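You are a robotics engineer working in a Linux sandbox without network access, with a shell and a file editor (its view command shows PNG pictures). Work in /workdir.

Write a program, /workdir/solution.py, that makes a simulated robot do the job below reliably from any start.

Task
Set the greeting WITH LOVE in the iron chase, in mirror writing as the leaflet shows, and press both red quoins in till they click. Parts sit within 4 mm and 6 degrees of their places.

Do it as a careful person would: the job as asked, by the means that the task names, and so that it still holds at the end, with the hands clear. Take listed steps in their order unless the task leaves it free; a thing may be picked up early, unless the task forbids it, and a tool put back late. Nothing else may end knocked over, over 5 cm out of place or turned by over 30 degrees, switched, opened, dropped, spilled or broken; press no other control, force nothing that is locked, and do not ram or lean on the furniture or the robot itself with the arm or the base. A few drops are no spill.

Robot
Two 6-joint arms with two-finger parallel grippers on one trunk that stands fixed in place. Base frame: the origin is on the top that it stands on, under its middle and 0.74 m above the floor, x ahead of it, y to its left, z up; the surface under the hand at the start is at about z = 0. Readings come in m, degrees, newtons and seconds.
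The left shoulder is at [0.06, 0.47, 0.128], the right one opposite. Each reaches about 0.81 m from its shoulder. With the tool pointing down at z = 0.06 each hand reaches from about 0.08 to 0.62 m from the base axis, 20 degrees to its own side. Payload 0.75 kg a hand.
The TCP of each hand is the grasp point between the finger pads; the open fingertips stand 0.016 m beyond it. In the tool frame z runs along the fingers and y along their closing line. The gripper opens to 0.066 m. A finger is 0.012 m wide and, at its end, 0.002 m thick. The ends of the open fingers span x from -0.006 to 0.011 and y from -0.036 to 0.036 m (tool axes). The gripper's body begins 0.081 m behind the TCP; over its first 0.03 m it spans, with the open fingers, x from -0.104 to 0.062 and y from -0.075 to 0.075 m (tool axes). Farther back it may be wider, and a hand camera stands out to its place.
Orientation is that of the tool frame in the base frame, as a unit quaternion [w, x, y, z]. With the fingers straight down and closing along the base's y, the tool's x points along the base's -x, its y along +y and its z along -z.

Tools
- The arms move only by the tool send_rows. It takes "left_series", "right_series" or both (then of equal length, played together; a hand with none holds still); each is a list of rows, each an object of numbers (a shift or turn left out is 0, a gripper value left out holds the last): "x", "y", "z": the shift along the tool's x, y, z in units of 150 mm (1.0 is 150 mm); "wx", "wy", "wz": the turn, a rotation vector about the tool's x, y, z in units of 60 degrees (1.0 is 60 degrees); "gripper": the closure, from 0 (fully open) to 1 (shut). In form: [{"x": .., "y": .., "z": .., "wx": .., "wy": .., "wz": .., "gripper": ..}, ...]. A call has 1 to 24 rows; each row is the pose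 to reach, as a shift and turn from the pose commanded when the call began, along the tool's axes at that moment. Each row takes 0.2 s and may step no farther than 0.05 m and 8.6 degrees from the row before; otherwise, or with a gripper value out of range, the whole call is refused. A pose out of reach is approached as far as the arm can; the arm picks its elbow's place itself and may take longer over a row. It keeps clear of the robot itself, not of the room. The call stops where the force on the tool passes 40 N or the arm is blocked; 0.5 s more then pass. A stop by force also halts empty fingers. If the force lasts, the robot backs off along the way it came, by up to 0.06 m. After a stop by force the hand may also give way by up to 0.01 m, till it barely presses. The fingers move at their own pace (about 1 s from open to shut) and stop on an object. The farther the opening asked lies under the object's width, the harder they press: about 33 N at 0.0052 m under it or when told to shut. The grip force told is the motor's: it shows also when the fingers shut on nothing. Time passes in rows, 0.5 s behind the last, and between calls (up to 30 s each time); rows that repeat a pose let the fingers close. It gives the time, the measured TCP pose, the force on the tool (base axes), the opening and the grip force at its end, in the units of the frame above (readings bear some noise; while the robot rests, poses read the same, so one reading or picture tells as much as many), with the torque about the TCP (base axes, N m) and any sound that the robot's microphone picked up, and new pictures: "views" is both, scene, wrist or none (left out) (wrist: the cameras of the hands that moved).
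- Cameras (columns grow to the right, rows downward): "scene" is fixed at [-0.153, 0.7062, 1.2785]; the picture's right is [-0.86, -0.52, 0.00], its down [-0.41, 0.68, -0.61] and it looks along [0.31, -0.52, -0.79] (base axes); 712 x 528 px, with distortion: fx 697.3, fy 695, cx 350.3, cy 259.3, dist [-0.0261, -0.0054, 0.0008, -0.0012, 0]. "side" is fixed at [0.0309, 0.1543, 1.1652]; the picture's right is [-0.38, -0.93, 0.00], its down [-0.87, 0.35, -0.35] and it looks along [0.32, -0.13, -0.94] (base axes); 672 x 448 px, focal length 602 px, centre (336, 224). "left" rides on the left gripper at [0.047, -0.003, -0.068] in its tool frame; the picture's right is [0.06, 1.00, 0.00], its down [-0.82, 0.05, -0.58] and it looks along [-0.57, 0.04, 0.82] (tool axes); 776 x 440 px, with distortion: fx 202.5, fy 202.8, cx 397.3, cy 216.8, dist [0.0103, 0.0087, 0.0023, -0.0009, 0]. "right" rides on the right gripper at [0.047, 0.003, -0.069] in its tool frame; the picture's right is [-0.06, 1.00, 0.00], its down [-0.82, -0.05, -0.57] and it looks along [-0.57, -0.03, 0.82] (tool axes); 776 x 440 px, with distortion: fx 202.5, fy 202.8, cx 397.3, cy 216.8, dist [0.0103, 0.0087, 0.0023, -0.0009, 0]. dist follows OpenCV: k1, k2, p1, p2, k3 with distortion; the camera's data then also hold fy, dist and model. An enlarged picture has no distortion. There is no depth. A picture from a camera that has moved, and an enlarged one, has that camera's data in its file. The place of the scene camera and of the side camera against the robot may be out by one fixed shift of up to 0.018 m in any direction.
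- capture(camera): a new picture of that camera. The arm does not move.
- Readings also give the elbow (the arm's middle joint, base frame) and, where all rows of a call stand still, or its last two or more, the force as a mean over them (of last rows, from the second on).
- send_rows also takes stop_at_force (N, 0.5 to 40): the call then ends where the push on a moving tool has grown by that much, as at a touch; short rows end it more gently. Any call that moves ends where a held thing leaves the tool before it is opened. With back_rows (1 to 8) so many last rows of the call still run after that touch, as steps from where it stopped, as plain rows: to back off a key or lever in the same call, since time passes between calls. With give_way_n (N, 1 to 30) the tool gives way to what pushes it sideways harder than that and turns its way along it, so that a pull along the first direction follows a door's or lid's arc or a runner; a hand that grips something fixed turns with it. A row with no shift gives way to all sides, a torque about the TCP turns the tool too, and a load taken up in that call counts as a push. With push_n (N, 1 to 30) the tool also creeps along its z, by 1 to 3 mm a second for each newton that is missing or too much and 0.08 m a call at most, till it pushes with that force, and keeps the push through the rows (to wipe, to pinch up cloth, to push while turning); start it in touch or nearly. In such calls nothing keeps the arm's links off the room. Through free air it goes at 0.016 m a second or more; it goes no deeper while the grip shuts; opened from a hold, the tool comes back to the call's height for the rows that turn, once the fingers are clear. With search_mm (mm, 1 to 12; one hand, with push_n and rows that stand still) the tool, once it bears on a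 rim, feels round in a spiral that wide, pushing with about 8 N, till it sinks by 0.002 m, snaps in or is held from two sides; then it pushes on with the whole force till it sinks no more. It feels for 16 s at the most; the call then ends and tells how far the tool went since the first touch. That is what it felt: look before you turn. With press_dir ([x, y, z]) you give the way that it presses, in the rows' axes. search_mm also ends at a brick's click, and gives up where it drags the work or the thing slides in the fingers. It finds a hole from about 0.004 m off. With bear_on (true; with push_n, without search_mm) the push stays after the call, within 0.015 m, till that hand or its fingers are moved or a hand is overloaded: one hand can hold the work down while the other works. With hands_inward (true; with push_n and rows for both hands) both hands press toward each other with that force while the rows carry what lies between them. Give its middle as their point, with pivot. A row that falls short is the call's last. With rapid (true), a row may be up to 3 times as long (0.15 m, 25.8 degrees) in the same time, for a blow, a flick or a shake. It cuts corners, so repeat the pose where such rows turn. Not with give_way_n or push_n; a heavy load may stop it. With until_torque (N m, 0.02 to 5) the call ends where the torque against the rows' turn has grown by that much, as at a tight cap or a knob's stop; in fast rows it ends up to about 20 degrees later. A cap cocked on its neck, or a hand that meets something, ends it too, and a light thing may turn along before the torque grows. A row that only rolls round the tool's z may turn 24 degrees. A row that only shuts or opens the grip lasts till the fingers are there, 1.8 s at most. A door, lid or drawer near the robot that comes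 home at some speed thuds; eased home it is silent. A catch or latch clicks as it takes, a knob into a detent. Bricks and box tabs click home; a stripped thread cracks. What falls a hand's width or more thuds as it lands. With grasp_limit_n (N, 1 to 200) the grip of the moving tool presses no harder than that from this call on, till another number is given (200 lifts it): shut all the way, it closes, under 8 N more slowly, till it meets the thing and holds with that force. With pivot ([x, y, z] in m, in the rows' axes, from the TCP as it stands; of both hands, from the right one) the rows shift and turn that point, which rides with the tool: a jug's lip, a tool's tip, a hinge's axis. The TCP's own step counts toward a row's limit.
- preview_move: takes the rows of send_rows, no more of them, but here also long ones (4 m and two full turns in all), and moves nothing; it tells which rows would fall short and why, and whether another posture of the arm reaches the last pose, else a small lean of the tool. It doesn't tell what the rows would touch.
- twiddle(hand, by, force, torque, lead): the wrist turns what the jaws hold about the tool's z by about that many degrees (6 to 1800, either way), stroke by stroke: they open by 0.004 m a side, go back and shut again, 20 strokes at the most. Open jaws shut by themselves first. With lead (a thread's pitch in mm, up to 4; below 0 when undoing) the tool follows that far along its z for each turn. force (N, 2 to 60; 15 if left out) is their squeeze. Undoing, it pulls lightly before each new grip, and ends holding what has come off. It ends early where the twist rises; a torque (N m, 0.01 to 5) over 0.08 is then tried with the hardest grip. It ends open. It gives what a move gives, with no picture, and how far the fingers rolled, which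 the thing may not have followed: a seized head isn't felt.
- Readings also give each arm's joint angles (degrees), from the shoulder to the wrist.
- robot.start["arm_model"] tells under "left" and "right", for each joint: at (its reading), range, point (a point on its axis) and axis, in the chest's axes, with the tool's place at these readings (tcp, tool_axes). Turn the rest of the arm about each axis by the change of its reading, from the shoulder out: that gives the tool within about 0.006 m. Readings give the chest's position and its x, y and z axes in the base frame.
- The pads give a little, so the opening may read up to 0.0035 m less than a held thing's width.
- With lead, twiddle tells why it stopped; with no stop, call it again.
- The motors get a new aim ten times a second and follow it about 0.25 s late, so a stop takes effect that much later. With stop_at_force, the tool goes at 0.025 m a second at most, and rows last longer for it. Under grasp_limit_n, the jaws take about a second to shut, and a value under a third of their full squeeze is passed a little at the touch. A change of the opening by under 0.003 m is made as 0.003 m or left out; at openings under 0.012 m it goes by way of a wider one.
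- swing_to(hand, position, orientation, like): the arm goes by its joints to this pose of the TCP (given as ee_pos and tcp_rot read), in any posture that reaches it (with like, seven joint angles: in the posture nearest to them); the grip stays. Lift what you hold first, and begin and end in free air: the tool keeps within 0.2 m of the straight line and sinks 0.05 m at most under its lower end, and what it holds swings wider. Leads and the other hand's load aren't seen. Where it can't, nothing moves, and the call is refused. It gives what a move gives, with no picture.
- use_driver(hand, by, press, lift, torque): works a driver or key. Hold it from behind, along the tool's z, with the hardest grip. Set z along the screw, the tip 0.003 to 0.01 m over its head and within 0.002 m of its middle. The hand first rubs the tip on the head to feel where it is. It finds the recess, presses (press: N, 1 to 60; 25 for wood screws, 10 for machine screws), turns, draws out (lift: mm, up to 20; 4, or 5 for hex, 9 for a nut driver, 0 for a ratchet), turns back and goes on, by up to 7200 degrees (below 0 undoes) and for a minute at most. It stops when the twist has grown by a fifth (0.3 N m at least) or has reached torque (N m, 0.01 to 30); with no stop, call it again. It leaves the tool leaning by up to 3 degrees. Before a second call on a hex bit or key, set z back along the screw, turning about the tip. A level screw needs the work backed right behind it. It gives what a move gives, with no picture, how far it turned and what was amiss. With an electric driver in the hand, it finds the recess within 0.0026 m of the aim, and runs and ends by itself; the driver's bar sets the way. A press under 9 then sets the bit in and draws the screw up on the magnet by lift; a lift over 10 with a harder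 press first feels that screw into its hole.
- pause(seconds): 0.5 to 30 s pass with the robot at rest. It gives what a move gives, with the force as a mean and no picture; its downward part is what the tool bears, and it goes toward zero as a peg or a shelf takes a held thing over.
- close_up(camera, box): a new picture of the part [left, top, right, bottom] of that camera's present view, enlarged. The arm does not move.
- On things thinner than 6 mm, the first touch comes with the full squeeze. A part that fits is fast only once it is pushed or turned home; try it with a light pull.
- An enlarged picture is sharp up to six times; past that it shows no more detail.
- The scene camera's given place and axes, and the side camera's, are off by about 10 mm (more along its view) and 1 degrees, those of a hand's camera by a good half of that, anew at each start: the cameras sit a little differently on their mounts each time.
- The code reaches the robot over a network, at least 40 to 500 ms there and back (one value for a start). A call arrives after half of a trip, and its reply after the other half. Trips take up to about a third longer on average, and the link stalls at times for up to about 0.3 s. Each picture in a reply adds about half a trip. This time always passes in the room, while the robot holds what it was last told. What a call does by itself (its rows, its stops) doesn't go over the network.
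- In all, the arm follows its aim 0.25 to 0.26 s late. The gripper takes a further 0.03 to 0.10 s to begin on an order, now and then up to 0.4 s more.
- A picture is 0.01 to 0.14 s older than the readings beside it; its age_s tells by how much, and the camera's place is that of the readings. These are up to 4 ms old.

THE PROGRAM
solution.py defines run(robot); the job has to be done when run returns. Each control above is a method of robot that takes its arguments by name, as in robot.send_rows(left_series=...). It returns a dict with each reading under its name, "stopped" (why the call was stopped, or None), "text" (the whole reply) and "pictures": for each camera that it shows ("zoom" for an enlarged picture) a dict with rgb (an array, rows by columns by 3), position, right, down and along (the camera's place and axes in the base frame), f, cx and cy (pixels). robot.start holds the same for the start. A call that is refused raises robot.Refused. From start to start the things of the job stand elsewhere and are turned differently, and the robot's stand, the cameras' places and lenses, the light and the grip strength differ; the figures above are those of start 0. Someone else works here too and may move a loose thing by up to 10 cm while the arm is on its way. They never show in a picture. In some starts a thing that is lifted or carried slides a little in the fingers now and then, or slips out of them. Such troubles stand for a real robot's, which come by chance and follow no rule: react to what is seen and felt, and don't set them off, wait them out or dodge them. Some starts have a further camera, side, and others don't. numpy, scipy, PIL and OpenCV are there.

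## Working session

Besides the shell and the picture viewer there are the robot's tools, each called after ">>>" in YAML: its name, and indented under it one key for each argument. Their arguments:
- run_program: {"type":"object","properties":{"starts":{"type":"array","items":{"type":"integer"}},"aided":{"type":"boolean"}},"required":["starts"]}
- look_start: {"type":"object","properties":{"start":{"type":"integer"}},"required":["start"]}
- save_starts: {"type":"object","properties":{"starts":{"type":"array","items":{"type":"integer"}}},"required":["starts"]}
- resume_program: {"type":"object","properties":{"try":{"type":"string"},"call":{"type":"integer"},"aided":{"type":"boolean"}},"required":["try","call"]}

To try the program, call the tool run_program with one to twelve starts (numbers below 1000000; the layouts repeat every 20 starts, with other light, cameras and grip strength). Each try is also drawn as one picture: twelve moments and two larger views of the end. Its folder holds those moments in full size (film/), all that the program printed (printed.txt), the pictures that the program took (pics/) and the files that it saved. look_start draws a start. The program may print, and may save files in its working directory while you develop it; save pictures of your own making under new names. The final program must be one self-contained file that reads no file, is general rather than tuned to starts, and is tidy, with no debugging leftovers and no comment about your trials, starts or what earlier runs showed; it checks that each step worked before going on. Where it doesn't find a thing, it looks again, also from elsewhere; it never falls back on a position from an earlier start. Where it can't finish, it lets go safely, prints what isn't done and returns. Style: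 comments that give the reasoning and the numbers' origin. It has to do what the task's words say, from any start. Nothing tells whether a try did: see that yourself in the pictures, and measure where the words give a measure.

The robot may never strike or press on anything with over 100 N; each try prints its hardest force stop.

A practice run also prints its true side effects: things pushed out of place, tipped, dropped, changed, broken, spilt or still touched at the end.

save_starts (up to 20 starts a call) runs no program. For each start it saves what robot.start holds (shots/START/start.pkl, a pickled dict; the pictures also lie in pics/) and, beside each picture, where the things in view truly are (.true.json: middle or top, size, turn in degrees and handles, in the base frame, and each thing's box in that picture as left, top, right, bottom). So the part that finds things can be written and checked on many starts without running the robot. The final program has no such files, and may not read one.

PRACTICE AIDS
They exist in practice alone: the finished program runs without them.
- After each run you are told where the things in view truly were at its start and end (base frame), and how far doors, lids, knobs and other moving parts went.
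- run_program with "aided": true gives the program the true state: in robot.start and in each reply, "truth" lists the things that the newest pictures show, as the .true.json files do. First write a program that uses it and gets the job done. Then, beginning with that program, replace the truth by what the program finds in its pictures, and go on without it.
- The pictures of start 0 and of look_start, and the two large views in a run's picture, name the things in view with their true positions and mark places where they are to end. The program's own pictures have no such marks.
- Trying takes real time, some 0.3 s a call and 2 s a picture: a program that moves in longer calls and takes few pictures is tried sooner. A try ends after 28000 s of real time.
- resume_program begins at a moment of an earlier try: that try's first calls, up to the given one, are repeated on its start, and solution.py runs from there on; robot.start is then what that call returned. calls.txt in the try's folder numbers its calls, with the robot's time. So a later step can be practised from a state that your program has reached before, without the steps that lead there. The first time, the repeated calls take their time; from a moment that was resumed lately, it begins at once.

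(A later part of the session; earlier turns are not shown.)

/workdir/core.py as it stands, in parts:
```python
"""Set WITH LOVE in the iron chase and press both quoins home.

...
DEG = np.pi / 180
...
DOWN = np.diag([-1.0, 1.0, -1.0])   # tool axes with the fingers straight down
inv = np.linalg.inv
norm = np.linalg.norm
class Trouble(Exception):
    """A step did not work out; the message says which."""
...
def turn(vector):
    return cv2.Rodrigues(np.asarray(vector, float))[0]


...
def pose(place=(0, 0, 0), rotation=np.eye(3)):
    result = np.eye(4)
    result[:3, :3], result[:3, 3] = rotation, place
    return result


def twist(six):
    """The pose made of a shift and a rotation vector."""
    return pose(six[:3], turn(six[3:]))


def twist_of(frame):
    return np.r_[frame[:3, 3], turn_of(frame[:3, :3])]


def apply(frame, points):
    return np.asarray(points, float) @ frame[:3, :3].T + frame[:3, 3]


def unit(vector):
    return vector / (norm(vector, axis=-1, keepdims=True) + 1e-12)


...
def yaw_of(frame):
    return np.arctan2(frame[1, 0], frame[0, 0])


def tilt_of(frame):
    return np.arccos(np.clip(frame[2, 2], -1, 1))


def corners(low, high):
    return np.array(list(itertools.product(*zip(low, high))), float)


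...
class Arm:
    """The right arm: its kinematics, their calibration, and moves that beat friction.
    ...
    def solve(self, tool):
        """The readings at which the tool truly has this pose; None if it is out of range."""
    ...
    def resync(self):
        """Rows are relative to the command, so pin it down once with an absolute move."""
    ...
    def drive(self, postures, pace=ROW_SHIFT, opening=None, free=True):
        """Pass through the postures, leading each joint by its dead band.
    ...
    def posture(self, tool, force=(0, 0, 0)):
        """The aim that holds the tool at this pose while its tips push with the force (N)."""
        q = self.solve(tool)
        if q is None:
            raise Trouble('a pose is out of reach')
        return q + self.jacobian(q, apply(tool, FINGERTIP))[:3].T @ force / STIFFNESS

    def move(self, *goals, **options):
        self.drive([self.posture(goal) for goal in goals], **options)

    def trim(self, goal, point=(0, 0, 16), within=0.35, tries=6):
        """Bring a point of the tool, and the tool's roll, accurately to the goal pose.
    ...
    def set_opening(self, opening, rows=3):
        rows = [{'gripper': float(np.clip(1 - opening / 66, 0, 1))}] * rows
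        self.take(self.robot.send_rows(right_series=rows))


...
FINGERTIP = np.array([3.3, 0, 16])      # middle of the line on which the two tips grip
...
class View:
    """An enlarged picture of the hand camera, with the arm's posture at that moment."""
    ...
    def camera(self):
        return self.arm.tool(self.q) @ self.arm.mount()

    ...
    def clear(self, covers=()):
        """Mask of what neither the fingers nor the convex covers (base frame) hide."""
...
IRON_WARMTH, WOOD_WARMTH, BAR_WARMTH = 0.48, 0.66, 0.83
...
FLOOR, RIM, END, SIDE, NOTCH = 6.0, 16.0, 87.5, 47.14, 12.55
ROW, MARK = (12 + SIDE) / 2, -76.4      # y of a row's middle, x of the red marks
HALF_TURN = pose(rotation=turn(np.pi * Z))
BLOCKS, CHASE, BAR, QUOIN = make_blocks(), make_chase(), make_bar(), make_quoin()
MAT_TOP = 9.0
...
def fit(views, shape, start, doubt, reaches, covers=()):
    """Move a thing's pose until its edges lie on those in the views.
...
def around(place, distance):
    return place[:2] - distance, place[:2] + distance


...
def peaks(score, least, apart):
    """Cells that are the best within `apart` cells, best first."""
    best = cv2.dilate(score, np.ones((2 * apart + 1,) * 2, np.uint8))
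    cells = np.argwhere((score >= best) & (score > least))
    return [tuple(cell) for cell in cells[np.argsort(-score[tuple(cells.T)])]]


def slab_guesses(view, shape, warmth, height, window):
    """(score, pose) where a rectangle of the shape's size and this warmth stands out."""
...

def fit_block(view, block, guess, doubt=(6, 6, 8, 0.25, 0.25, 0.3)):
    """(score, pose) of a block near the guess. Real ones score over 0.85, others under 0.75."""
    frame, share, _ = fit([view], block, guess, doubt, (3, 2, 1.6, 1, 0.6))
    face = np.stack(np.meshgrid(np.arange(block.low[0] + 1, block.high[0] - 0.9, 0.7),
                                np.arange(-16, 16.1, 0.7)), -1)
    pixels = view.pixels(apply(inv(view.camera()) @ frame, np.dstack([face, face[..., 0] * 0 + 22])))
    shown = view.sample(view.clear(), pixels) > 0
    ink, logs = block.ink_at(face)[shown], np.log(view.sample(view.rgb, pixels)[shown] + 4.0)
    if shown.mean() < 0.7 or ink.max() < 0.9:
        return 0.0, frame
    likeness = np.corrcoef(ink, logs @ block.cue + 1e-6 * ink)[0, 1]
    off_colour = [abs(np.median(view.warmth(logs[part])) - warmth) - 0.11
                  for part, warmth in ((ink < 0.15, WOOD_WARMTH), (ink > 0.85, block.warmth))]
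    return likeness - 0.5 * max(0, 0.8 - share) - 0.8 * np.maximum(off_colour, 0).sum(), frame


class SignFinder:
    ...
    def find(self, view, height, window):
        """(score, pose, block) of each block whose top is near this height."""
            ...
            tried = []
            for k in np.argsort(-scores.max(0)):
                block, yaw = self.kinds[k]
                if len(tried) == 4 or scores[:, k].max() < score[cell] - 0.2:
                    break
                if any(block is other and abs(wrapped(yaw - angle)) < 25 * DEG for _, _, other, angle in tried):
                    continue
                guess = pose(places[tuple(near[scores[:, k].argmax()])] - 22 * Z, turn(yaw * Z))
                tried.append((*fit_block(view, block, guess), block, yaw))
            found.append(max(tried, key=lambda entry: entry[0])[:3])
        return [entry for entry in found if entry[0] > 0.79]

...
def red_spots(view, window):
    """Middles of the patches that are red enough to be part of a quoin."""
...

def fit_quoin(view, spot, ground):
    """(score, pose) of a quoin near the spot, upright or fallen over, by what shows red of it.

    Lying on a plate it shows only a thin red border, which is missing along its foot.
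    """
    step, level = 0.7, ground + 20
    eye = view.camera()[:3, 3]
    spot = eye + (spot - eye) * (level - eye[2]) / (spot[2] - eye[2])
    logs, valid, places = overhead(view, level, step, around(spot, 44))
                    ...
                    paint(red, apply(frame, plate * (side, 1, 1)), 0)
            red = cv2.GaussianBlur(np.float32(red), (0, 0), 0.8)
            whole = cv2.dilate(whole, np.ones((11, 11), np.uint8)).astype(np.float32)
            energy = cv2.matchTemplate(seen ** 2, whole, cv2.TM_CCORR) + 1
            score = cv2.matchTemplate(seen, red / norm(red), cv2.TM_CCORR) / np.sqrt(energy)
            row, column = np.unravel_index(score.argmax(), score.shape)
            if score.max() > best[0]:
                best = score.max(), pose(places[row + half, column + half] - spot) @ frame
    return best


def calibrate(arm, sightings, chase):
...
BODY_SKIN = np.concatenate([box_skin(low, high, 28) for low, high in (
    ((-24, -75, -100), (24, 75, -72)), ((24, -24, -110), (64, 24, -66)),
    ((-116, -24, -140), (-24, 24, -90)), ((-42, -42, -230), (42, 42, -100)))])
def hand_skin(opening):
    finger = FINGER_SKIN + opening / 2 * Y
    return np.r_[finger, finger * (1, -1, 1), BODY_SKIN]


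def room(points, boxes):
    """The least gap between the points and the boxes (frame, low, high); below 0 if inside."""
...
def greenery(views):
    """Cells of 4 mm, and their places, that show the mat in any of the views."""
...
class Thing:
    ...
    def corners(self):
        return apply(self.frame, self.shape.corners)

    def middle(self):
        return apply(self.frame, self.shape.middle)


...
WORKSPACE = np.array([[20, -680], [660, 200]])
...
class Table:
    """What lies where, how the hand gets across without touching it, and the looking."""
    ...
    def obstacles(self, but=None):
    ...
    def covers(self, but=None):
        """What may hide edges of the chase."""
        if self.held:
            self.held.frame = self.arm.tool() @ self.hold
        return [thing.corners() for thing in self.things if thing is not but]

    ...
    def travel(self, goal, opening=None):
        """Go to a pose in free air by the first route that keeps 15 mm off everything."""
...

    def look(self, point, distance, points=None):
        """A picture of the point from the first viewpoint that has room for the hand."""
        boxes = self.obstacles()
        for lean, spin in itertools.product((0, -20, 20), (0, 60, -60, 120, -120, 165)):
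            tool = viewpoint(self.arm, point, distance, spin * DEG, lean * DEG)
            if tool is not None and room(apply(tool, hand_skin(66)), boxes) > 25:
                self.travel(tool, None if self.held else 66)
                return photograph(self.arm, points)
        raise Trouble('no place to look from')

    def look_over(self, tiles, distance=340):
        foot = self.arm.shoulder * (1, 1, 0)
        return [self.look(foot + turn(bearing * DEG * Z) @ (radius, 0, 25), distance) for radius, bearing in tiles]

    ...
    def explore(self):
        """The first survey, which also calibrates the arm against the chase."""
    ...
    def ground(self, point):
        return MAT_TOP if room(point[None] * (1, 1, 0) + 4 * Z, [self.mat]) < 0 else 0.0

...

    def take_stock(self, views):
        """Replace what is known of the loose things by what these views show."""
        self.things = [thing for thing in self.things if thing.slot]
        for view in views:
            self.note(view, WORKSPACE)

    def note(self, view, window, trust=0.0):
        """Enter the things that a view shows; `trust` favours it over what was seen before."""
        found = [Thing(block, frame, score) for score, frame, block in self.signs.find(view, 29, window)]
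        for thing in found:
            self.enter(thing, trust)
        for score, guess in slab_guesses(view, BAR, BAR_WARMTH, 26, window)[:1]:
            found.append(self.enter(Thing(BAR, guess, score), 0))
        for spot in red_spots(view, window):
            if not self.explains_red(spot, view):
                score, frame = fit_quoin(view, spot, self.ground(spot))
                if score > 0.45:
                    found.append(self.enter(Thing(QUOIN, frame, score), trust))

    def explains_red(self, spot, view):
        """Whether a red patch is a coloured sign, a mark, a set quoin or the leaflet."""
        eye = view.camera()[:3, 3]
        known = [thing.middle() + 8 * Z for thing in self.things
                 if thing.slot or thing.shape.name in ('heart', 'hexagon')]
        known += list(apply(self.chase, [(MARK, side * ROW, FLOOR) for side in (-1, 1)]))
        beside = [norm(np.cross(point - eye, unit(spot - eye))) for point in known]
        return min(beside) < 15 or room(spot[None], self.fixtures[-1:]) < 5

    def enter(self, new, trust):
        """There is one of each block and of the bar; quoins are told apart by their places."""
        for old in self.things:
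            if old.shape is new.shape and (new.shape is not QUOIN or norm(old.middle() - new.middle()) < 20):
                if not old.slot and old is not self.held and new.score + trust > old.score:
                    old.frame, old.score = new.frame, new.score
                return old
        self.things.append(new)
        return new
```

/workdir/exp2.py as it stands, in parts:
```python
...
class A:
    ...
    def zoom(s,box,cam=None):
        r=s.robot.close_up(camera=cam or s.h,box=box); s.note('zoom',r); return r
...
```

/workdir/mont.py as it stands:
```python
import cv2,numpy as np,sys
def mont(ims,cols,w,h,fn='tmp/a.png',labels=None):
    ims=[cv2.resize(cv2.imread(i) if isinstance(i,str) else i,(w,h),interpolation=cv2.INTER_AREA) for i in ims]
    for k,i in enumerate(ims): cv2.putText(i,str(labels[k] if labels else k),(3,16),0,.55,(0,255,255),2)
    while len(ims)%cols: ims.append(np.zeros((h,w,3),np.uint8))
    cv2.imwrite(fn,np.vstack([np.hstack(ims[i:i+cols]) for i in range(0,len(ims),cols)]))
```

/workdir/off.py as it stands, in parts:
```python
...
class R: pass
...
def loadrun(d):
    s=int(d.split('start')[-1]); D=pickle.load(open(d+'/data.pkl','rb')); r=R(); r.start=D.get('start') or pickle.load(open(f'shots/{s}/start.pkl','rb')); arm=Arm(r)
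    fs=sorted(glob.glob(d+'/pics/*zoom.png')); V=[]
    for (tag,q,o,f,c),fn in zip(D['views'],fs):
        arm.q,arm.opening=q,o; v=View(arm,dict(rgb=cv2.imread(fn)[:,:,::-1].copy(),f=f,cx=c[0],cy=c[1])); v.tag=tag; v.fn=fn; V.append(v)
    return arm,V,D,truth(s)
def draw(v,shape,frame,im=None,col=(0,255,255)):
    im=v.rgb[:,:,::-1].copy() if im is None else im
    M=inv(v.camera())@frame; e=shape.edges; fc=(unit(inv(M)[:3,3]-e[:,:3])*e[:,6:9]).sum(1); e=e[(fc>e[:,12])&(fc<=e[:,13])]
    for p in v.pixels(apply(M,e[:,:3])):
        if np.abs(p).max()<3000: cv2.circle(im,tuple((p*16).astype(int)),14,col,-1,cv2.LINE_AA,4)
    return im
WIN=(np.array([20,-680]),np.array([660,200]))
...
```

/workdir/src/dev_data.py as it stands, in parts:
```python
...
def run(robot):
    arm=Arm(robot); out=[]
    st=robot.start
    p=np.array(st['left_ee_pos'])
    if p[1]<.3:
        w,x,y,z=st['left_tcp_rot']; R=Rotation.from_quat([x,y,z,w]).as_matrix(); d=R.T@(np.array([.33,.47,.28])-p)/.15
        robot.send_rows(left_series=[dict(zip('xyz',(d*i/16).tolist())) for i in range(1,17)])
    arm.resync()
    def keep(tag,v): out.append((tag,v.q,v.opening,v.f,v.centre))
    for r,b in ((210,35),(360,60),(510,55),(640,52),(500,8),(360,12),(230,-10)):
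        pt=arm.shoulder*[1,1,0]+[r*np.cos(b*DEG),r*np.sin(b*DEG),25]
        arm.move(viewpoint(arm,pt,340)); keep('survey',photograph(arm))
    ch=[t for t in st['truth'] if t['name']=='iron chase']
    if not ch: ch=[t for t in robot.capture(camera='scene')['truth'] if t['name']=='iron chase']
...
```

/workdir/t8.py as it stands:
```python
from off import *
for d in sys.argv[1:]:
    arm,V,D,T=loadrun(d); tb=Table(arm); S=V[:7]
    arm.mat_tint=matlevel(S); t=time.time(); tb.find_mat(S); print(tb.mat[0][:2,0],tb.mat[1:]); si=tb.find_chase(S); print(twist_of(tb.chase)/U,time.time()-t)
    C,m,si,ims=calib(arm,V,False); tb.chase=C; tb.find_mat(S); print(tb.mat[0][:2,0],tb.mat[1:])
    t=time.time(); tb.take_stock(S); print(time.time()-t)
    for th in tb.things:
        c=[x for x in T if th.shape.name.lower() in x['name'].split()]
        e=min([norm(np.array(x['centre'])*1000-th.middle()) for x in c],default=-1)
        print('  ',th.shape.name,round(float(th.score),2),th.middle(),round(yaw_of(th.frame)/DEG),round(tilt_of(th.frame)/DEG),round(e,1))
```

View /workdir/tmp/a.png

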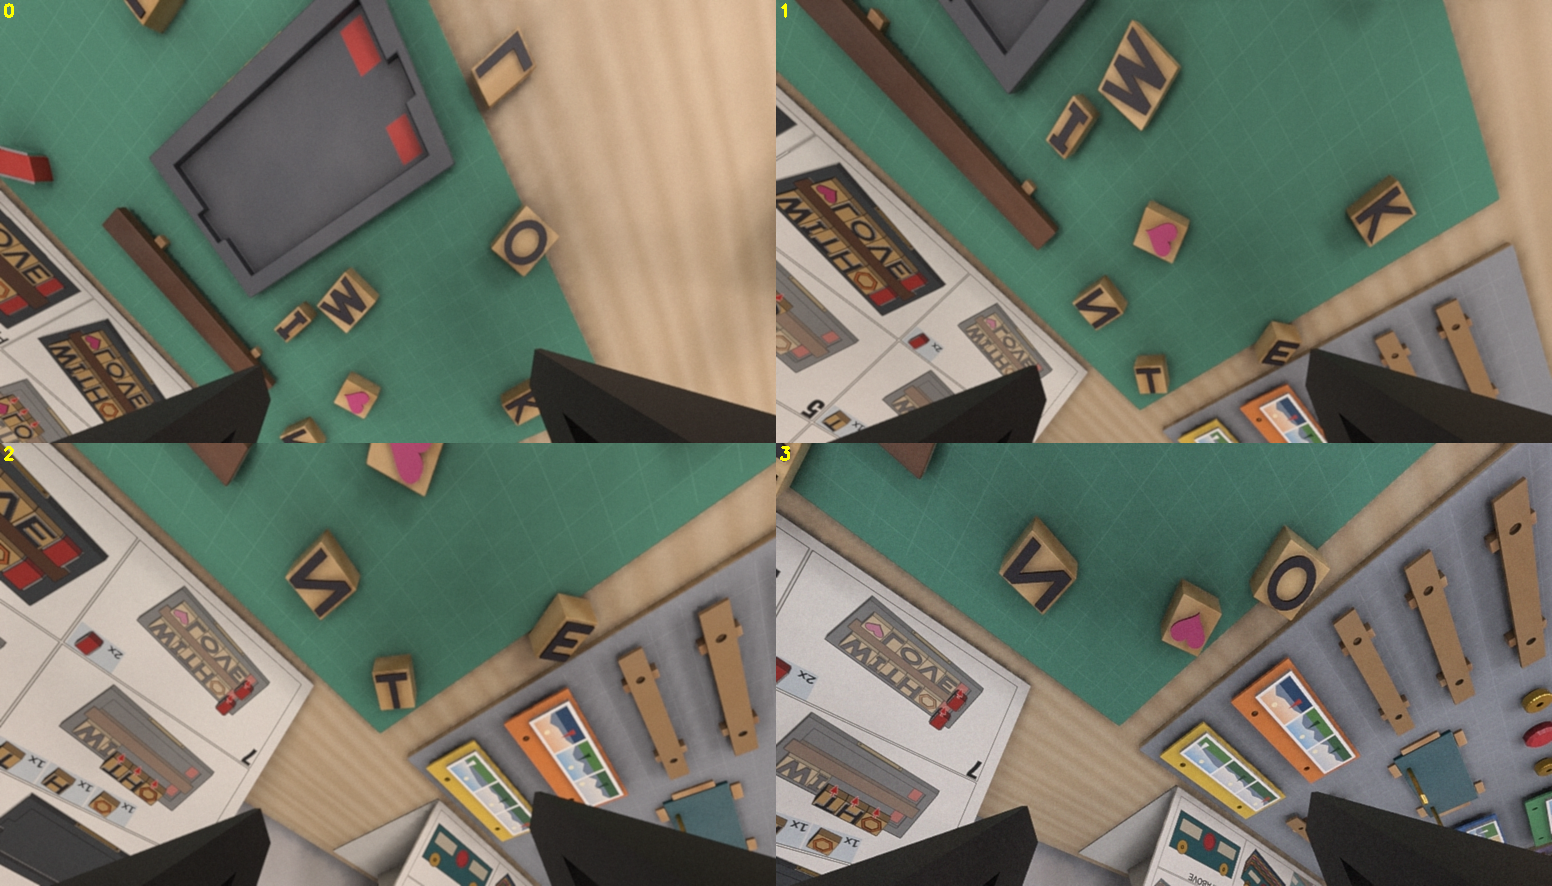

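```bash
cd /workdir; python - <<'E'
s=open('src/p6_table.py').read()
i=s.index("    def take_stock")
s=s[:i]+'''    def take_stock(self, views):
        for view in views:
            self.note(view, WORKSPACE)

    def note(self, view, window, trust=0.0):
        """Enter and return the things that a view shows; `trust` favours it over earlier views."""
        found = [self.enter(Thing(block, frame, score), trust)
                 for score, frame, block in self.signs.find(view, 29, window)]
        if not self.loose(BAR) or norm(window[1] - window[0]) > 400:
            found += [self.enter(Thing(BAR, guess, score), trust)
                      for score, guess in slab_guesses(view, BAR, BAR_WARMTH, 26, window)[:1]]
        for spot in red_spots(view, window):
            if not self.explains_red(spot, view):
                score, frame = find_quoin(view, spot, self.ground(spot))
                if score > 0.45:
                    found.append(self.enter(Thing(QUOIN, frame, score), trust))
        return found

    def explains_red(self, spot, view):
        """Whether a red patch is a sign, a mark, a set quoin, the leaflet or the next kit."""
        eye = view.camera()[:3, 3]
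        known = [thing.middle() + 8 * Z for thing in self.things
                 if thing.slot or thing.shape.name in ('heart', 'hexagon')]
        known += list(apply(self.chase, [(MARK, side * ROW, FLOOR) for side in (-1, 1)]))
        beside = [norm(np.cross(point - eye, unit(spot - eye))) for point in known]
        frame, _, high = self.mat
        return (min(beside) < 15 or room(spot[None], self.fixtures[-1:]) < 5
                or apply(inv(frame), spot)[1] > high[1] + 40)

    def enter(self, new, trust):
        """There is one of each block and of the bar; quoins are told apart by their places."""
        for old in self.things:
            if old.shape is new.shape and (new.shape is not QUOIN or norm(old.middle() - new.middle()) < 22):
                if not old.slot and old is not self.held and new.score + trust > old.score:
                    old.frame, old.score = new.frame, new.score
                return old
        self.things.append(new)
        return new

    def loose(self, shape):
        """The best seen thing of this shape that is not set yet, or None."""
        return max((thing for thing in self.things if thing.shape is shape and not thing.slot),
                   key=lambda thing: thing.score, default=None)

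    def locate(self, shape):
        """Find a loose part: where it was last seen, or else on a search that starts there."""
        frame, low, high = self.mat
        spots = [apply(frame, (x, y, 25)) for x in np.linspace(low[0] - 50, high[0] - 20, 4)
                 for y in np.linspace(low[1] + 10, high[1], 5)]
        last = apply(frame, high)
        while True:
            thing = self.loose(shape)
            if thing:
                last = thing.middle()
                if self.inspect(thing):
                    return thing
                self.things.remove(thing)
                if self.loose(shape) and self.loose(shape).score > 0.6:
                    continue
            if not spots:
                raise Trouble('not found')
            spot = spots.pop(np.argmin(norm(spots - last, axis=1)))
            try:
                self.note(self.look(spot, 270), WORKSPACE, 0.05)
            except Trouble:
                continue

    def inspect(self, thing):
        """Measure a thing and its neighbours from close by. False if it is not there."""
        for turned in (False, True):
            point = thing.middle()
            near = np.r_[thing.corners(), point + corners((-55, -55, 0), (55, 55, 0))]
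            view = self.look(point, 250 if thing.shape is BAR else 185, near, turned)
            found = self.note(view, around(point, 110), 1)
            if thing.shape is BAR:
                guesses = slab_guesses(view, BAR, BAR_WARMTH, 26, around(point, 150))
                fits = [refit(view, BAR, guess, (20, 8, 12, 0.15, 0.08, 0.1), self.covers(thing), (12, 7, 4))
                        for _, guess in guesses]
                score, frame = max(fits, key=lambda entry: entry[0], default=(0, None))
                if score > 0.5:
                    thing.frame, thing.score = frame, score
                    return True
            elif thing in found and norm(thing.middle() - point) < 30:
                return True
            elif thing in found:
                return self.inspect(thing)
        return False

    def track_chase(self, view):
        """Correct the chase's pose, and that of all that is set in it, from a close view."""
        frame, share, _ = fit([view], CHASE, self.chase, (4, 4, 3, 0.01, 0.01, 0.03),
                              (6, 3, 1.4, 0.8, 0.5), self.covers())
        if share < 0.45:
            return False
        self.shift_chase(frame)
        return True

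    def shift_chase(self, frame):
        for thing in self.things:
            if thing.slot:
                thing.frame = frame @ inv(self.chase) @ thing.frame
        self.chase = frame

    def free_spots(self):
        """Places on the mat, within easy reach, with bare mat for 40 mm all round."""
        views = self.look_over([(360, 60), (360, 12)])
        green, places = greenery(views)
        radius = norm(places[..., :2] - self.arm.shoulder[:2], axis=2)
        bare = cv2.distanceTransform(cv2.medianBlur(green, 3), cv2.DIST_L2, 5) * 4
        bare[(radius < 230) | (radius > 520)] = 0
        return [places[cell] for cell in peaks(bare, 34, 10)[:4]]


'''
s=s.replace('''    def look(self, point, distance, points=None):
        """A picture of the point from the first viewpoint that has room for the hand."""
        boxes = self.obstacles()
        for lean, spin in itertools.product((0, -20, 20), (0, 60, -60, 120, -120, 165)):
''','''    def look(self, point, distance, points=None, turned=False):
        """A picture of the point from the first viewpoint that has room for the hand."""
        boxes = self.obstacles()
        spins = (0, 60, -60, 120, -120, 165)
        for lean, spin in itertools.product((0, -20, 20), spins[::-1] if turned else spins):
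''')
open('src/p6_table.py','w').write(s)

s=open('src/p5_find.py').read()
s=s.replace('''def fit_block(view, block, guess, doubt=(6, 6, 8, 0.25, 0.25, 0.3)):
    """(score, pose) of a block near the guess. Real ones score over 0.85, others under 0.75."""
    frame, share, _ = fit([view], block, guess, doubt, (3, 2, 1.6, 1, 0.6))
''','''def refit(view, block, guess, doubt=(6, 6, 8, 0.25, 0.25, 0.3), covers=(), wide=()):
    """(score, pose) of a part near the guess. Real blocks score over 0.85, others under 0.75."""
    frame, share, _ = fit([view], block, guess, doubt, (*wide, 3, 2, 1.6, 1, 0.6), covers)
    if not isinstance(block, Block):
        return share, frame
''').replace("*fit_block(","*refit(")
s=s.replace("def fit_quoin(","def find_quoin(")
s=s.replace('''@ frame
    return best
''','''@ frame
    score, frame = best
    if score > 0.45 and tilt_of(frame) < 45 * DEG:
        frame = refit(view, QUOIN, frame, (4, 4, 5, 0.2, 0.2, 0.2))[1]
    return score, frame
''')
open('src/p5_find.py','w').write(s)
E
cat > src/p7_job.py <<'E'
# ---------------------------------------------------------------- the job

class Slot:
    """Where a part belongs, and the way in.

    The gaps are about 1 mm, no more than the arm's accuracy. So a part goes in tilted, its
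    low corner first, and is then pushed lightly against the wall that this corner belongs at.
    """

    def __init__(self, shape, x, side):
        self.shape, self.side, self.thing = shape, side, None
        self.place = pose((x, 0 if shape is BAR else side * ROW, FLOOR))
        self.corner = shape.high * (1, -side, 0)
        self.wall = apply(self.place, self.corner) + ((1.1, -0.55, 0) if shape is BAR else (0, -side * 0.57, 0))
        # Steps: the corner's x, y and z from the wall, roll and pitch in degrees, push in N.
        if shape is BAR:
            steps = [(-3.5, 3.5, 26, 14, 0, 0, 0, 0), (-3.5, 3.5, 6.5, 14, 3, 0, 0, 0),
                     (0, 3.5, 6.5, 14, 3, 1.5, 0, 0), (0, 3.5, 5.5, 14, 0, 1, 0, 0),
                     (0, 0, 5.5, 14, 0, 1, -2, 0), (0, 0, 0, 0, 0, 0, -1, -2.5)]
        else:
            gap = 0 if shape is QUOIN else -4
            steps = [(gap, 3.5, 28, 10, 0, 0, 0, 0), (gap, 3.5, 7.3, 10, 0, 0, 0, 0),
                     (gap, 0, 7.3, 10, 0, 0, -2, 0), (gap, 0, 0, 0, 0, 0, -1.2, -2.5)]
        self.steps = np.array(steps) * (1, side, 1, side * DEG, DEG, 1, side, 1)

    def way(self, step):
        """The part's pose in the chase at one step of the way in."""
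        return pose(self.wall + step[:3], turn(step[4] * Y) @ turn(step[3] * X)) @ pose(-self.corner)

    def miss(self, frame):
        """How far a part with this pose in the chase is from its place: shift and turn."""
        return twist_of(inv(self.place) @ upright_way(self.shape, frame))


def upright_way(shape, frame):
    """Of a symmetric part's two poses, the one that points along +x."""
    return frame @ HALF_TURN if shape.symmetric and frame[0, 0] < 0 else frame


def make_slots():
    """The leaflet's order: the bar, the two rows from the end without marks, the quoins."""
    slots = [Slot(BAR, 0, 1)]
    for side, names in ((1, ('W', 'I', 'T', 'H', 'hexagon')), (-1, ('heart', 'L', 'O', 'V', 'E'))):
        edge = END
        for name in names:
            slots.append(Slot(BLOCKS[name], edge - BLOCKS[name].size[0] / 2, side))
            edge -= BLOCKS[name].size[0]
    return slots + [Slot(QUOIN, (edge - END) / 2, side) for side in (1, -1)]


class Grip:
    """A way to hold a part: the tool's pose in the part's axes, and the width held."""

    def __init__(self, shape, quarter, pitch, shift):
        # The tips stay 3 mm above the rim and the bar when the part is seated.
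        height = 4.5 if shape is BAR else 14.5 if shape is QUOIN else 14.0
        height += 4 * min(abs(np.sin(pitch)), 0.5) if abs(pitch) < 35 * DEG else -2
        axes = turn(quarter * np.pi / 2 * Z)
        self.tool = pose(axes @ (shift, 0, height), axes @ turn(pitch * Y) @ DOWN) @ pose(-FINGERTIP)
        self.width = shape.size[1 - quarter % 2]
        self.sets = quarter % 2 == 0 and abs(pitch) < 35 * DEG      # fit to go into the chase
        self.key = quarter, round(pitch / DEG), round(shift)
        self.cost = abs(pitch) / (15 * DEG) + abs(shift) / 5


def grips(shape):
    for quarter in (0, 2) if shape is BAR else range(4):
        reach = 25 if shape is BAR else shape.size[quarter % 2] / 2 - 7
        for pitch, shift in itertools.product(np.arange(-135, 136, 15) * DEG, (0, -reach, reach)):
            yield Grip(shape, quarter, pitch, shift)


BACK = 45       # the hand looks, comes in and leaves from this far back along its fingers


class Job:
    def __init__(self, robot):
        self.robot, self.arm = robot, Arm(robot)
        self.table, self.slots = Table(self.arm), make_slots()
        self.failed = []        # grips that went wrong with the present part

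    # Planning

    def fits(self, tool, opening, boxes):
        """The hand's least gap on its way in to this pose; None if the arm can't do it."""
        if any(self.arm.solve(tool @ pose(-back * Z)) is None for back in (0, BACK)):
            return None
        skin = hand_skin(opening)
        way_in = np.concatenate([skin - back * Z for back in (0, 12, BACK)])
        return room(apply(tool, way_in), [box for box in boxes if room(tool[None, :3, 3], [box]) < 250])

    def options(self, thing, frame, wanted=lambda grip: True):
        """(cost, grip, opening) for the ways to take a thing that has this pose, best first."""
        boxes, found = self.table.obstacles(but=thing), []
        for grip in filter(wanted, grips(thing.shape)):
            tool = frame @ grip.tool
            if tool[2, 2] > -0.45:      # flatter than this, the gripper's body meets the table
                continue
            for play in (7, 4.5, 2.5):
                gap = self.fits(tool, grip.width + 2 * play, boxes)
                if gap is None:
                    break
                if gap > -1:
                    # Under 4 mm, room beside the part and beside its neighbours both count.
                    cost = grip.cost + 2.5 * max(0, 4 - gap) + 1.5 * max(0, 5 - play)
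                    found.append((cost + 8 * self.failed.count(grip.key), grip, grip.width + 2 * play))
                if gap > 4:
                    break
        return sorted(found, key=lambda option: option[0])

    def setting_hold(self, slot, hold):
        """The part's pose in the hand (if symmetric, the better of two) that lets it go in."""
        choices = []
        for choice in (hold, hold @ HALF_TURN)[:1 + slot.shape.symmetric]:
            tools = [self.table.chase @ slot.way(step) @ inv(choice) for step in slot.steps[[0, -1]]]
            postures = [self.arm.solve(tool) for tool in tools + [tools[1] @ pose(-BACK * Z)]]
            if all(q is not None and abs(q[5]) < 165 * DEG for q in postures) and \
                    room(apply(tools[1], BODY_SKIN), self.table.fixtures) > 12:
                choices.append((abs(postures[0][5]), choice))
        return min(choices, key=lambda entry: entry[0], default=(0, None))[1]

    def direct(self, thing, frame, slot):
        """The best option that also brings the part into its slot, or None."""
        return next(iter(self.options(thing, frame, lambda grip: grip.sets and self.setting_hold(
            slot, inv(grip.tool)) is not None)), None)

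    def detour(self, thing, slot, spots):
        """(option, pose) to put a part down where it can be taken better; upright if it can be."""
        boxes = self.table.obstacles(but=thing)
        options = self.options(thing, thing.frame)
        lying = turn(unit(np.cross(self.top_axis(thing), Z)) * np.arccos(self.top_axis(thing)[2]))
        for attitude in (np.eye(3), lying):
            plans = []
            for spot, yaw in itertools.product(spots, np.arange(0, 360, 30) * DEG):
                frame = resting(thing.shape, spot, turn(yaw * Z) @ attitude)
                option = next((option for option in options[:30] if (frame @ option[1].tool)[2, 2] < -0.45
                               and (self.fits(frame @ option[1].tool, option[2], boxes) or 0) > 3), None)
                if option:
                    plans.append((option[0] - 3 * (frame @ option[1].tool)[2, 2], option, frame))
            for _, option, frame in sorted(plans, key=lambda plan: plan[0]):
                if attitude is lying or (self.direct(thing, frame, slot) or [99])[0] < 3:
                    return option, frame
        raise Trouble('no way to take hold of it')

    def top_axis(self, thing):
        """Which of the thing's own axes points up."""
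        up = thing.frame[2, :3]
        return np.sign(up) * (np.abs(up) == np.abs(up).max())

    # Handling

    def take(self, thing, grip, opening):
        """Grip a part after a last look from just above it, and lift it clear."""
        arm, table = self.arm, self.table
        table.travel(thing.frame @ grip.tool @ pose(-BACK * Z), opening)
        view = photograph(arm, thing.corners(), 14)
        if thing.shape is QUOIN and tilt_of(thing.frame) > 45 * DEG:
            score, frame = find_quoin(view, thing.middle(), table.ground(thing.middle()))
            frame = min((frame, frame @ HALF_TURN), key=lambda f: norm(twist_of(inv(thing.frame) @ f)[3:]))
        else:
            score, frame = refit(view, thing.shape, thing.frame, (4, 4, 4, 0.1, 0.1, 0.1), wide=(5,))
        change = twist_of(inv(thing.frame) @ frame)
        LOG('take', thing.shape.name, grip.key, opening, score, change / U6)
        if score < SURE.get(thing.shape.name, 0.75) or norm(change[:3]) > 10 or norm(change[3:]) > 15 * DEG:
            raise Trouble('it is no longer as it was seen')
        thing.frame = frame
        TRUTH(self, thing)
        goal = frame @ grip.tool
        arm.move(goal @ pose(-16 * Z), pace=10)
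        arm.trim(goal @ pose(-16 * Z), within=0.6, tries=3)
        arm.move(goal, pace=6)
        if norm(apply(arm.tool(), FINGERTIP) - apply(goal, FINGERTIP)) > 3.5:
            raise Trouble('the fingers did not get round it')
        hold = inv(arm.tool()) @ frame
        arm.set_opening(0)
        LOG('gripped', arm.opening, grip.width, twist_of(grip.tool @ hold) / U6)
        if not -4.5 < arm.opening - grip.width < 2:
            raise Trouble('the grip has the wrong width')
        # Closing centres the part between the pads and squares it to them.
        slip = twist_of(hold @ grip.tool) * (1, 0, 1, 0, 1, 0)
        table.held, table.hold = thing, twist(slip) @ inv(grip.tool)
        arm.move(pose(max(12, 58 - thing.corners()[:, 2].min()) * Z) @ arm.tool(), pace=12)

    def let_go(self):
        """Stop pushing, open by 5 mm a side, and draw back along the fingers."""
        arm, table = self.arm, self.table
        arm.drive([arm.q], free=False)
        if table.held:
            table.held.frame = arm.tool() @ table.hold
        table.held = None
        arm.set_opening(min(66, arm.opening + 11))
        arm.move(arm.tool() @ pose(-BACK * Z), pace=10, free=False)

    def put_down(self, frame):
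        tool = frame @ inv(self.table.hold)
        self.table.travel(pose(48 * Z) @ tool)
        self.arm.drive([self.arm.posture(tool, (0, 0, -1))], pace=6, free=False)
        self.let_go()

    def measure_held(self, view):
        """Where the part sits in the fingers now, for it may have slid."""
        table, fits = self.table, []
        expected = self.arm.tool() @ table.hold
        doubt = (1, 1, 1, 0.04, 0.02, 0.02) if table.held.shape is BAR else (3, 1.5, 3, 0.05, 0.15, 0.05)
        for slide in (0 * X, 6 * X, -6 * X, -6 * Z):
            fits.append(refit(view, table.held.shape, expected @ pose(slide), doubt))
            if fits[-1][0] > SURE.get(table.held.shape.name, 0.75) + 0.1:
                break
        score, frame = max(fits, key=lambda entry: entry[0])
        LOG('held', score, twist_of(inv(expected) @ frame) / U6)
        if score < SURE.get(table.held.shape.name, 0.75):
            raise Trouble('it is not seen in the fingers')
        table.hold = inv(self.arm.tool()) @ frame

    def insert(self, slot):
        """Carry the held part over its slot, measure both, and feel it home."""
        arm, table = self.arm, self.table
        table.hold = self.setting_hold(slot, table.hold)
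        if table.hold is None:
            raise Trouble('it can not be set from this grip')

        def tool_at(step):
            return table.chase @ slot.way(step) @ inv(table.hold)

        def push(steps):
            arm.drive([arm.posture(tool_at(step), table.chase[:3, :3] @ step[5:]) for step in steps],
                      pace=2.5, free=False)
            return slot.miss(inv(table.chase) @ arm.tool() @ table.hold)

        table.travel(pose(8 * Z) @ tool_at(slot.steps[0]))
        view = photograph(arm, np.r_[apply(table.chase, CHASE.corners), apply(arm.tool() @ table.hold, slot.shape.corners)])
        self.measure_held(view)
        before = table.chase
        if not table.track_chase(view):
            raise Trouble('the chase is no longer where it was')
        LOG('chase', twist_of(inv(before) @ table.chase) / U6)
        TRUTH(self, table.held)
        arm.move(tool_at(slot.steps[0]), pace=8)
        arm.trim(tool_at(slot.steps[0]), apply(table.hold, slot.corner), within=0.6, tries=3)
        miss = push(slot.steps[1:])
        LOG('in', miss / U6, arm.reply['right_force'], arm.reply['text'][:0])
        if isinstance(slot.shape, Block) and miss[2] < 4:
            miss = push(np.array([(0, 0.3 * slot.side, 0.5, 0, 0, 3, 0, 0)]))
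            LOG('slid', miss / U6, arm.reply['right_force'])
        self.let_go()

    def check(self, thing, slot):
        """Look whether a part that was just let go lies in its slot."""
        table = self.table
        view = photograph(self.arm, apply(table.chase, CHASE.corners))
        score, thing.frame = refit(view, thing.shape, thing.frame, (3, 3, 4, 0.1, 0.1, 0.05), table.covers(thing))
        table.track_chase(view)
        miss = slot.miss(inv(table.chase) @ thing.frame)
        LOG('check', thing.shape.name, score, miss / U6)
        TRUTH(self, thing)
        return score > SURE.get(thing.shape.name, 0.75) and (np.abs(miss) < (2.2, 2, 3, *[4 * DEG] * 3)).all()

    def fill(self, slot):
        """One go at a slot: set its part, or at least bring it nearer to being set."""
        thing = self.table.locate(slot.shape)
        option = self.direct(thing, thing.frame, slot)
        plain = self.options(thing, thing.frame)[:1]
        if option and option[0] < plain[0][0] + 6:
            _, grip, opening = option
            self.failed.append(grip.key)
            self.take(thing, grip, opening)
            self.insert(slot)
            if self.check(thing, slot):
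                thing.slot, slot.thing = slot, thing
        else:
            (_, grip, opening), frame = self.detour(thing, slot, self.table.free_spots())
            self.failed.append(grip.key)
            self.take(thing, grip, opening)
            self.put_down(frame)
            self.failed.pop()

    def park_left(self):
        """Take the idle left hand to its own side if it starts over the work."""
        start = self.robot.start
        place = np.array(start['left_ee_pos'])
        if place[1] < 0.3:
            w, x, y, z = start['left_tcp_rot']
            shift = Rotation.from_quat([x, y, z, w]).inv().apply((0.33, 0.47, 0.28) - place) / 0.15
            self.robot.send_rows(left_series=[dict(zip('xyz', (shift * k / 16).tolist())) for k in range(1, 17)])


SURE = {'bar': 0.4, 'quoin': 0.45}


def resting(shape, spot, axes):
    """The pose of a thing with these axes that stands on the mat at the spot."""
    low = ((shape.corners - shape.middle) @ axes.T)[:, 2].min()
    return pose((*spot[:2], MAT_TOP - low), axes) @ pose(-shape.middle)


E
cat > src/dev_log.py <<'E'
import pickle, traceback, time
U6=np.r_[1,1,1,[DEG]*3]
_F=open('log.txt','w')
np.set_printoptions(suppress=True,precision=2,linewidth=170)
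_S={'robot':None,'n':0,'truth':None,'views':[]}
def LOG(*a):
    a=[round(float(x),2) if isinstance(x,(float,np.floating)) else x for x in a]
    print('[%d]'%_S['n'],*a,file=_F); _F.flush()
def _name(shape): return {'bar':'wooden spacing bar','quoin':'red spring quoin','heart':'heart block','hexagon':'hexagon block'}.get(shape.name,'letter %s block'%shape.name.lower())
def TRUTH(job,thing):
    T=_S['truth']
    if not T: return
    ch=[t for t in T if t['name']=='iron chase']; c=[t for t in T if t['name']==_name(thing.shape)]
    if not ch or not c: return
    C=pose(np.array(ch[0]['centre'])*1000-8*Z,turn(ch[0]['yaw']*DEG*Z)); mine=apply(inv(job.table.chase),thing.middle())
    t=min(c,key=lambda t:norm(apply(inv(C),np.array(t['centre'])*1000)-mine))
    LOG('   truth in chase',apply(inv(C),np.array(t['centre'])*1000),'yaw',t['yaw']-ch[0]['yaw'],'tilt',t['tilt'],'mine',mine,round((yaw_of(thing.frame)-yaw_of(job.table.chase))/DEG),round(tilt_of(thing.frame)/DEG),'chase',ch[0]['centre'],ch[0]['yaw'])
class Spy:
    def __init__(s,r): s._r=r; s.start=r.start; s.Refused=r.Refused
    def __getattr__(s,k):
        f=getattr(s._r,k)
        def g(**kw):
            r=f(**kw); _S['n']+=1
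            if r.get('truth'): _S['truth']=r['truth']
            t=r.get('text','')
            if r.get('stopped') or any(w in t.lower() for w in ('click','thud','sound','short','reach')): LOG('   TEXT',k,t[:700].replace('\n',' | '))
            return r
        return g
_photo=photograph
def photograph(arm,points=None,margin=8):
    v=_photo(arm,points,margin); _S['views'].append((_S['n'],v.q,v.opening,v.f,v.centre)); return v
def DUMP(job):
    st={k:v for k,v in job.robot.start.items()}
    pickle.dump(dict(views=_S['views'],errors=job.arm.errors,tint=job.arm.mat_tint,start=st,chase=job.table.chase,mat=job.table.mat),open('data.pkl','wb'))
E
cat > src/dev_a.py <<'E'
def run(robot):
    job=Job(Spy(robot))
    try:
        job.park_left(); job.arm.resync(); job.table.explore()
        LOG('explored',[(t.shape.name,round(float(t.score),2)) for t in job.table.things])
        for slot in job.slots[:4]:
            job.failed=[]
            for k in range(3):
                job.fill(slot)
                if slot.thing: break
    except Exception: LOG(traceback.format_exc()); print(traceback.format_exc()[-600:])
    DUMP(job)
E
cat > build.sh <<'E'
#!/bin/bash
cd /workdir; cat src/p?_*.py > core.py; if [ -n "$1" ]; then cat core.py src/dev_log.py src/$1.py > solution.py; else cp core.py solution.py; fi; python -m py_compile solution.py
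E
./build.sh dev_a; python t8.py runs/010_start17 | tail -22
```

```text
[1. 0.] (array([ 200., -508.,    0.]), array([572.,  60.,   9.]))
[ 288.47 -226.29    8.38   -2.09   -1.11   56.7 ] 0.5737600326538086
[1.   0.01] (array([ 190.54, -489.68,    0.  ]), array([547.07,  70.33,   9.  ]))
8.3472740650177
   L 0.98 [ 279.97 -387.94   15.62] -158 8 7.4
   F 0.98 [ 338.01 -364.91   17.91] -88 1 6.3
   H 0.98 [ 302.45 -445.42   19.79] 81 1 5.0
   V 0.97 [ 173.35 -384.55   12.59] 120 8 5.6
   I 0.98 [ 223.68 -402.98   18.68] 2 0 4.7
   hexagon 0.96 [ 429.63 -288.     21.72] 61 1 7.1
   quoin 0.95 [ 415.5  -418.91   18.71] 134 4 7.5
   quoin 0.72 [ 415.6  -356.44   25.5 ] 180 90 27.8
   T 0.98 [ 425.08 -167.45   20.3 ] -12 1 6.9
   W 0.97 [ 527.17 -168.82   19.94] 172 0 9.4
   K 0.98 [257.11  30.72  20.6 ] -84 1 -1
   E 0.98 [180.56 -17.4   16.42] 64 20 7.9
   O 0.98 [367.72  74.1   19.06] 18 1 9.0
   N 0.98 [476.1  -41.94  26.83] 87 7 -1
   heart 0.99 [431.57  49.04  20.2 ] -70 1 9.2
   quoin 0.94 [ 440.73 -362.54   18.36] 59 2 7.7
```

>>> run_program:
  starts: [2]
  aided: true

```text
start 2: the program ran to its end; ended at 204 s after 88 calls; force stops 0; side effects: none; picture: runs/011_start2/film.png
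truly, at the start (base frame, m): iron chase middle [0.35, -0.217, 0.017], turned -90.0 degrees; wooden spacing bar middle [0.485, -0.217, 0.023], turned -90.0 degrees; letter o block middle [0.307, -0.076, 0.021], turned -55.0 degrees; letter t block middle [0.258, -0.142, 0.021], turned -81.0 degrees; heart block middle [0.368, 0.082, 0.016], turned 98.0 degrees; letter w block middle [0.535, -0.22, 0.021], turned -161.0 degrees; letter e block middle [0.223, -0.033, 0.021], turned 180.0 degrees; letter v block middle [0.25, -0.334, 0.021], turned 18.0 degrees; letter h block middle [0.187, -0.188, 0.017], turned 99.0 degrees; letter l block middle [0.295, -0.394, 0.021], turned -144.0 degrees; hexagon block middle [0.435, -0.486, 0.021], turned 172.0 degrees; letter i block middle [0.586, -0.479, 0.012], turned 169.0 degrees; red spring quoin middle [0.478, -0.403, 0.019], turned -80.0 degrees; red spring quoin middle [0.527, -0.479, 0.019], turned -13.0 degrees; brown spacer strip middle [0.455, 0.387, 0.021], turned -90.0 degrees; teal front cover middle [0.428, 0.582, 0.024], turned -90.0 degrees
truly, at the end (base frame, m): iron chase middle [0.35, -0.217, 0.017], turned -90.0 degrees; wooden spacing bar middle [0.485, -0.217, 0.023], turned -90.0 degrees; letter o block middle [0.307, -0.076, 0.021], turned -55.0 degrees; letter t block middle [0.258, -0.142, 0.021], turned -81.0 degrees; heart block middle [0.368, 0.082, 0.016], turned 98.0 degrees; letter w block middle [0.535, -0.22, 0.021], turned -161.0 degrees; letter e block middle [0.223, -0.033, 0.021], turned 180.0 degrees; letter v block middle [0.25, -0.334, 0.021], turned 18.0 degrees; letter h block middle [0.187, -0.188, 0.017], turned 99.0 degrees; letter l block middle [0.295, -0.394, 0.021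], turned -144.0 degrees; hexagon block middle [0.435, -0.486, 0.021], turned 172.0 degrees; letter i block middle [0.586, -0.479, 0.012], turned 169.0 degrees; red spring quoin middle [0.478, -0.403, 0.019], turned -80.0 degrees; red spring quoin middle [0.527, -0.479, 0.019], turned -13.0 degrees; letter k block middle [0.27, 0.018, 0.021], turned -85.0 degrees; brown spacer strip middle [0.255, 0.192, 0.021], turned -90.0 degrees
Traceback (most recent call last):
  File "solution.py", line 1500, in run
    job.fill(slot)
    ~~~~~~~~^^^^^^
  File "solution.py", line 1422, in fill
    thing = self.table.locate(slot.shape)
  File "solution.py", line 1110, in locate
    raise Trouble('not found')
<run_path>.Trouble: not found
```

```bash
cd /workdir; cat >> off.py <<'E'

import core
def load(n):
    d=glob.glob(f'runs/{int(n):03d}_*')[0] if str(n).isdigit() else n
    D=pickle.load(open(d+'/data.pkl','rb')); r=R(); r.start=D['start']; arm=Arm(r); arm.errors=D['errors']; arm.mat_tint=D['tint']
    fs=sorted(glob.glob(d+'/pics/*zoom.png'),key=lambda f:int(f.split('/')[-1].split('_')[0])); V={}
    for (n,q,o,f,c),fn in zip(D['views'],fs[-len(D['views']):]):
        arm.q,arm.opening=q,o; v=View(arm,dict(rgb=cv2.imread(fn)[:,:,::-1].copy(),f=f,cx=c[0],cy=c[1])); v.fn=fn; V[n]=v
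    return arm,V,D
E
cat runs/011_start2/log.txt | head -5; python - <<'E'
from off import *
arm,V,D=load(11); print(list(V)); ims=[]
for n in list(V)[17:21]:
    v=V[n]; G=slab_guesses(v,BAR,BAR_WARMTH,26,WIN); im=v.rgb[:,:,::-1].copy()
    for sc,g in G:
        s,f=refit(v,BAR,g,(20,8,12,.15,.08,.1),(),(12,7,4)); print(n,sc,twist_of(g)/U,s,twist_of(f)/U); draw(v,BAR,f,im)
    ims.append(im)
mont(ims,2,776,440)
E
```

```text
[35] explored [('L', 0.98), ('V', 0.98), ('F', 0.98), ('H', 0.98), ('hexagon', 0.95), ('quoin', 0.95), ('O', 0.98), ('W', 0.98), ('E', 0.98), ('T', 0.97), ('K', 0.97), ('bar', 0.64), ('N', 0.98), ('heart', 0.97), ('I', 0.97), ('quoin', 0.93)]
[88] Traceback (most recent call last):
  File "solution.py", line 1500, in run
    job.fill(slot)
    ~~~~~~~~^^^^^^
[3, 5, 7, 9, 11, 13, 15, 17, 19, 21, 23, 25, 27, 29, 31, 33, 35, 38, 41, 44, 46, 48, 50, 52, 54, 56, 58, 60, 63, 66, 68, 70, 72, 74, 76, 78, 80, 82, 84, 86, 88]
```

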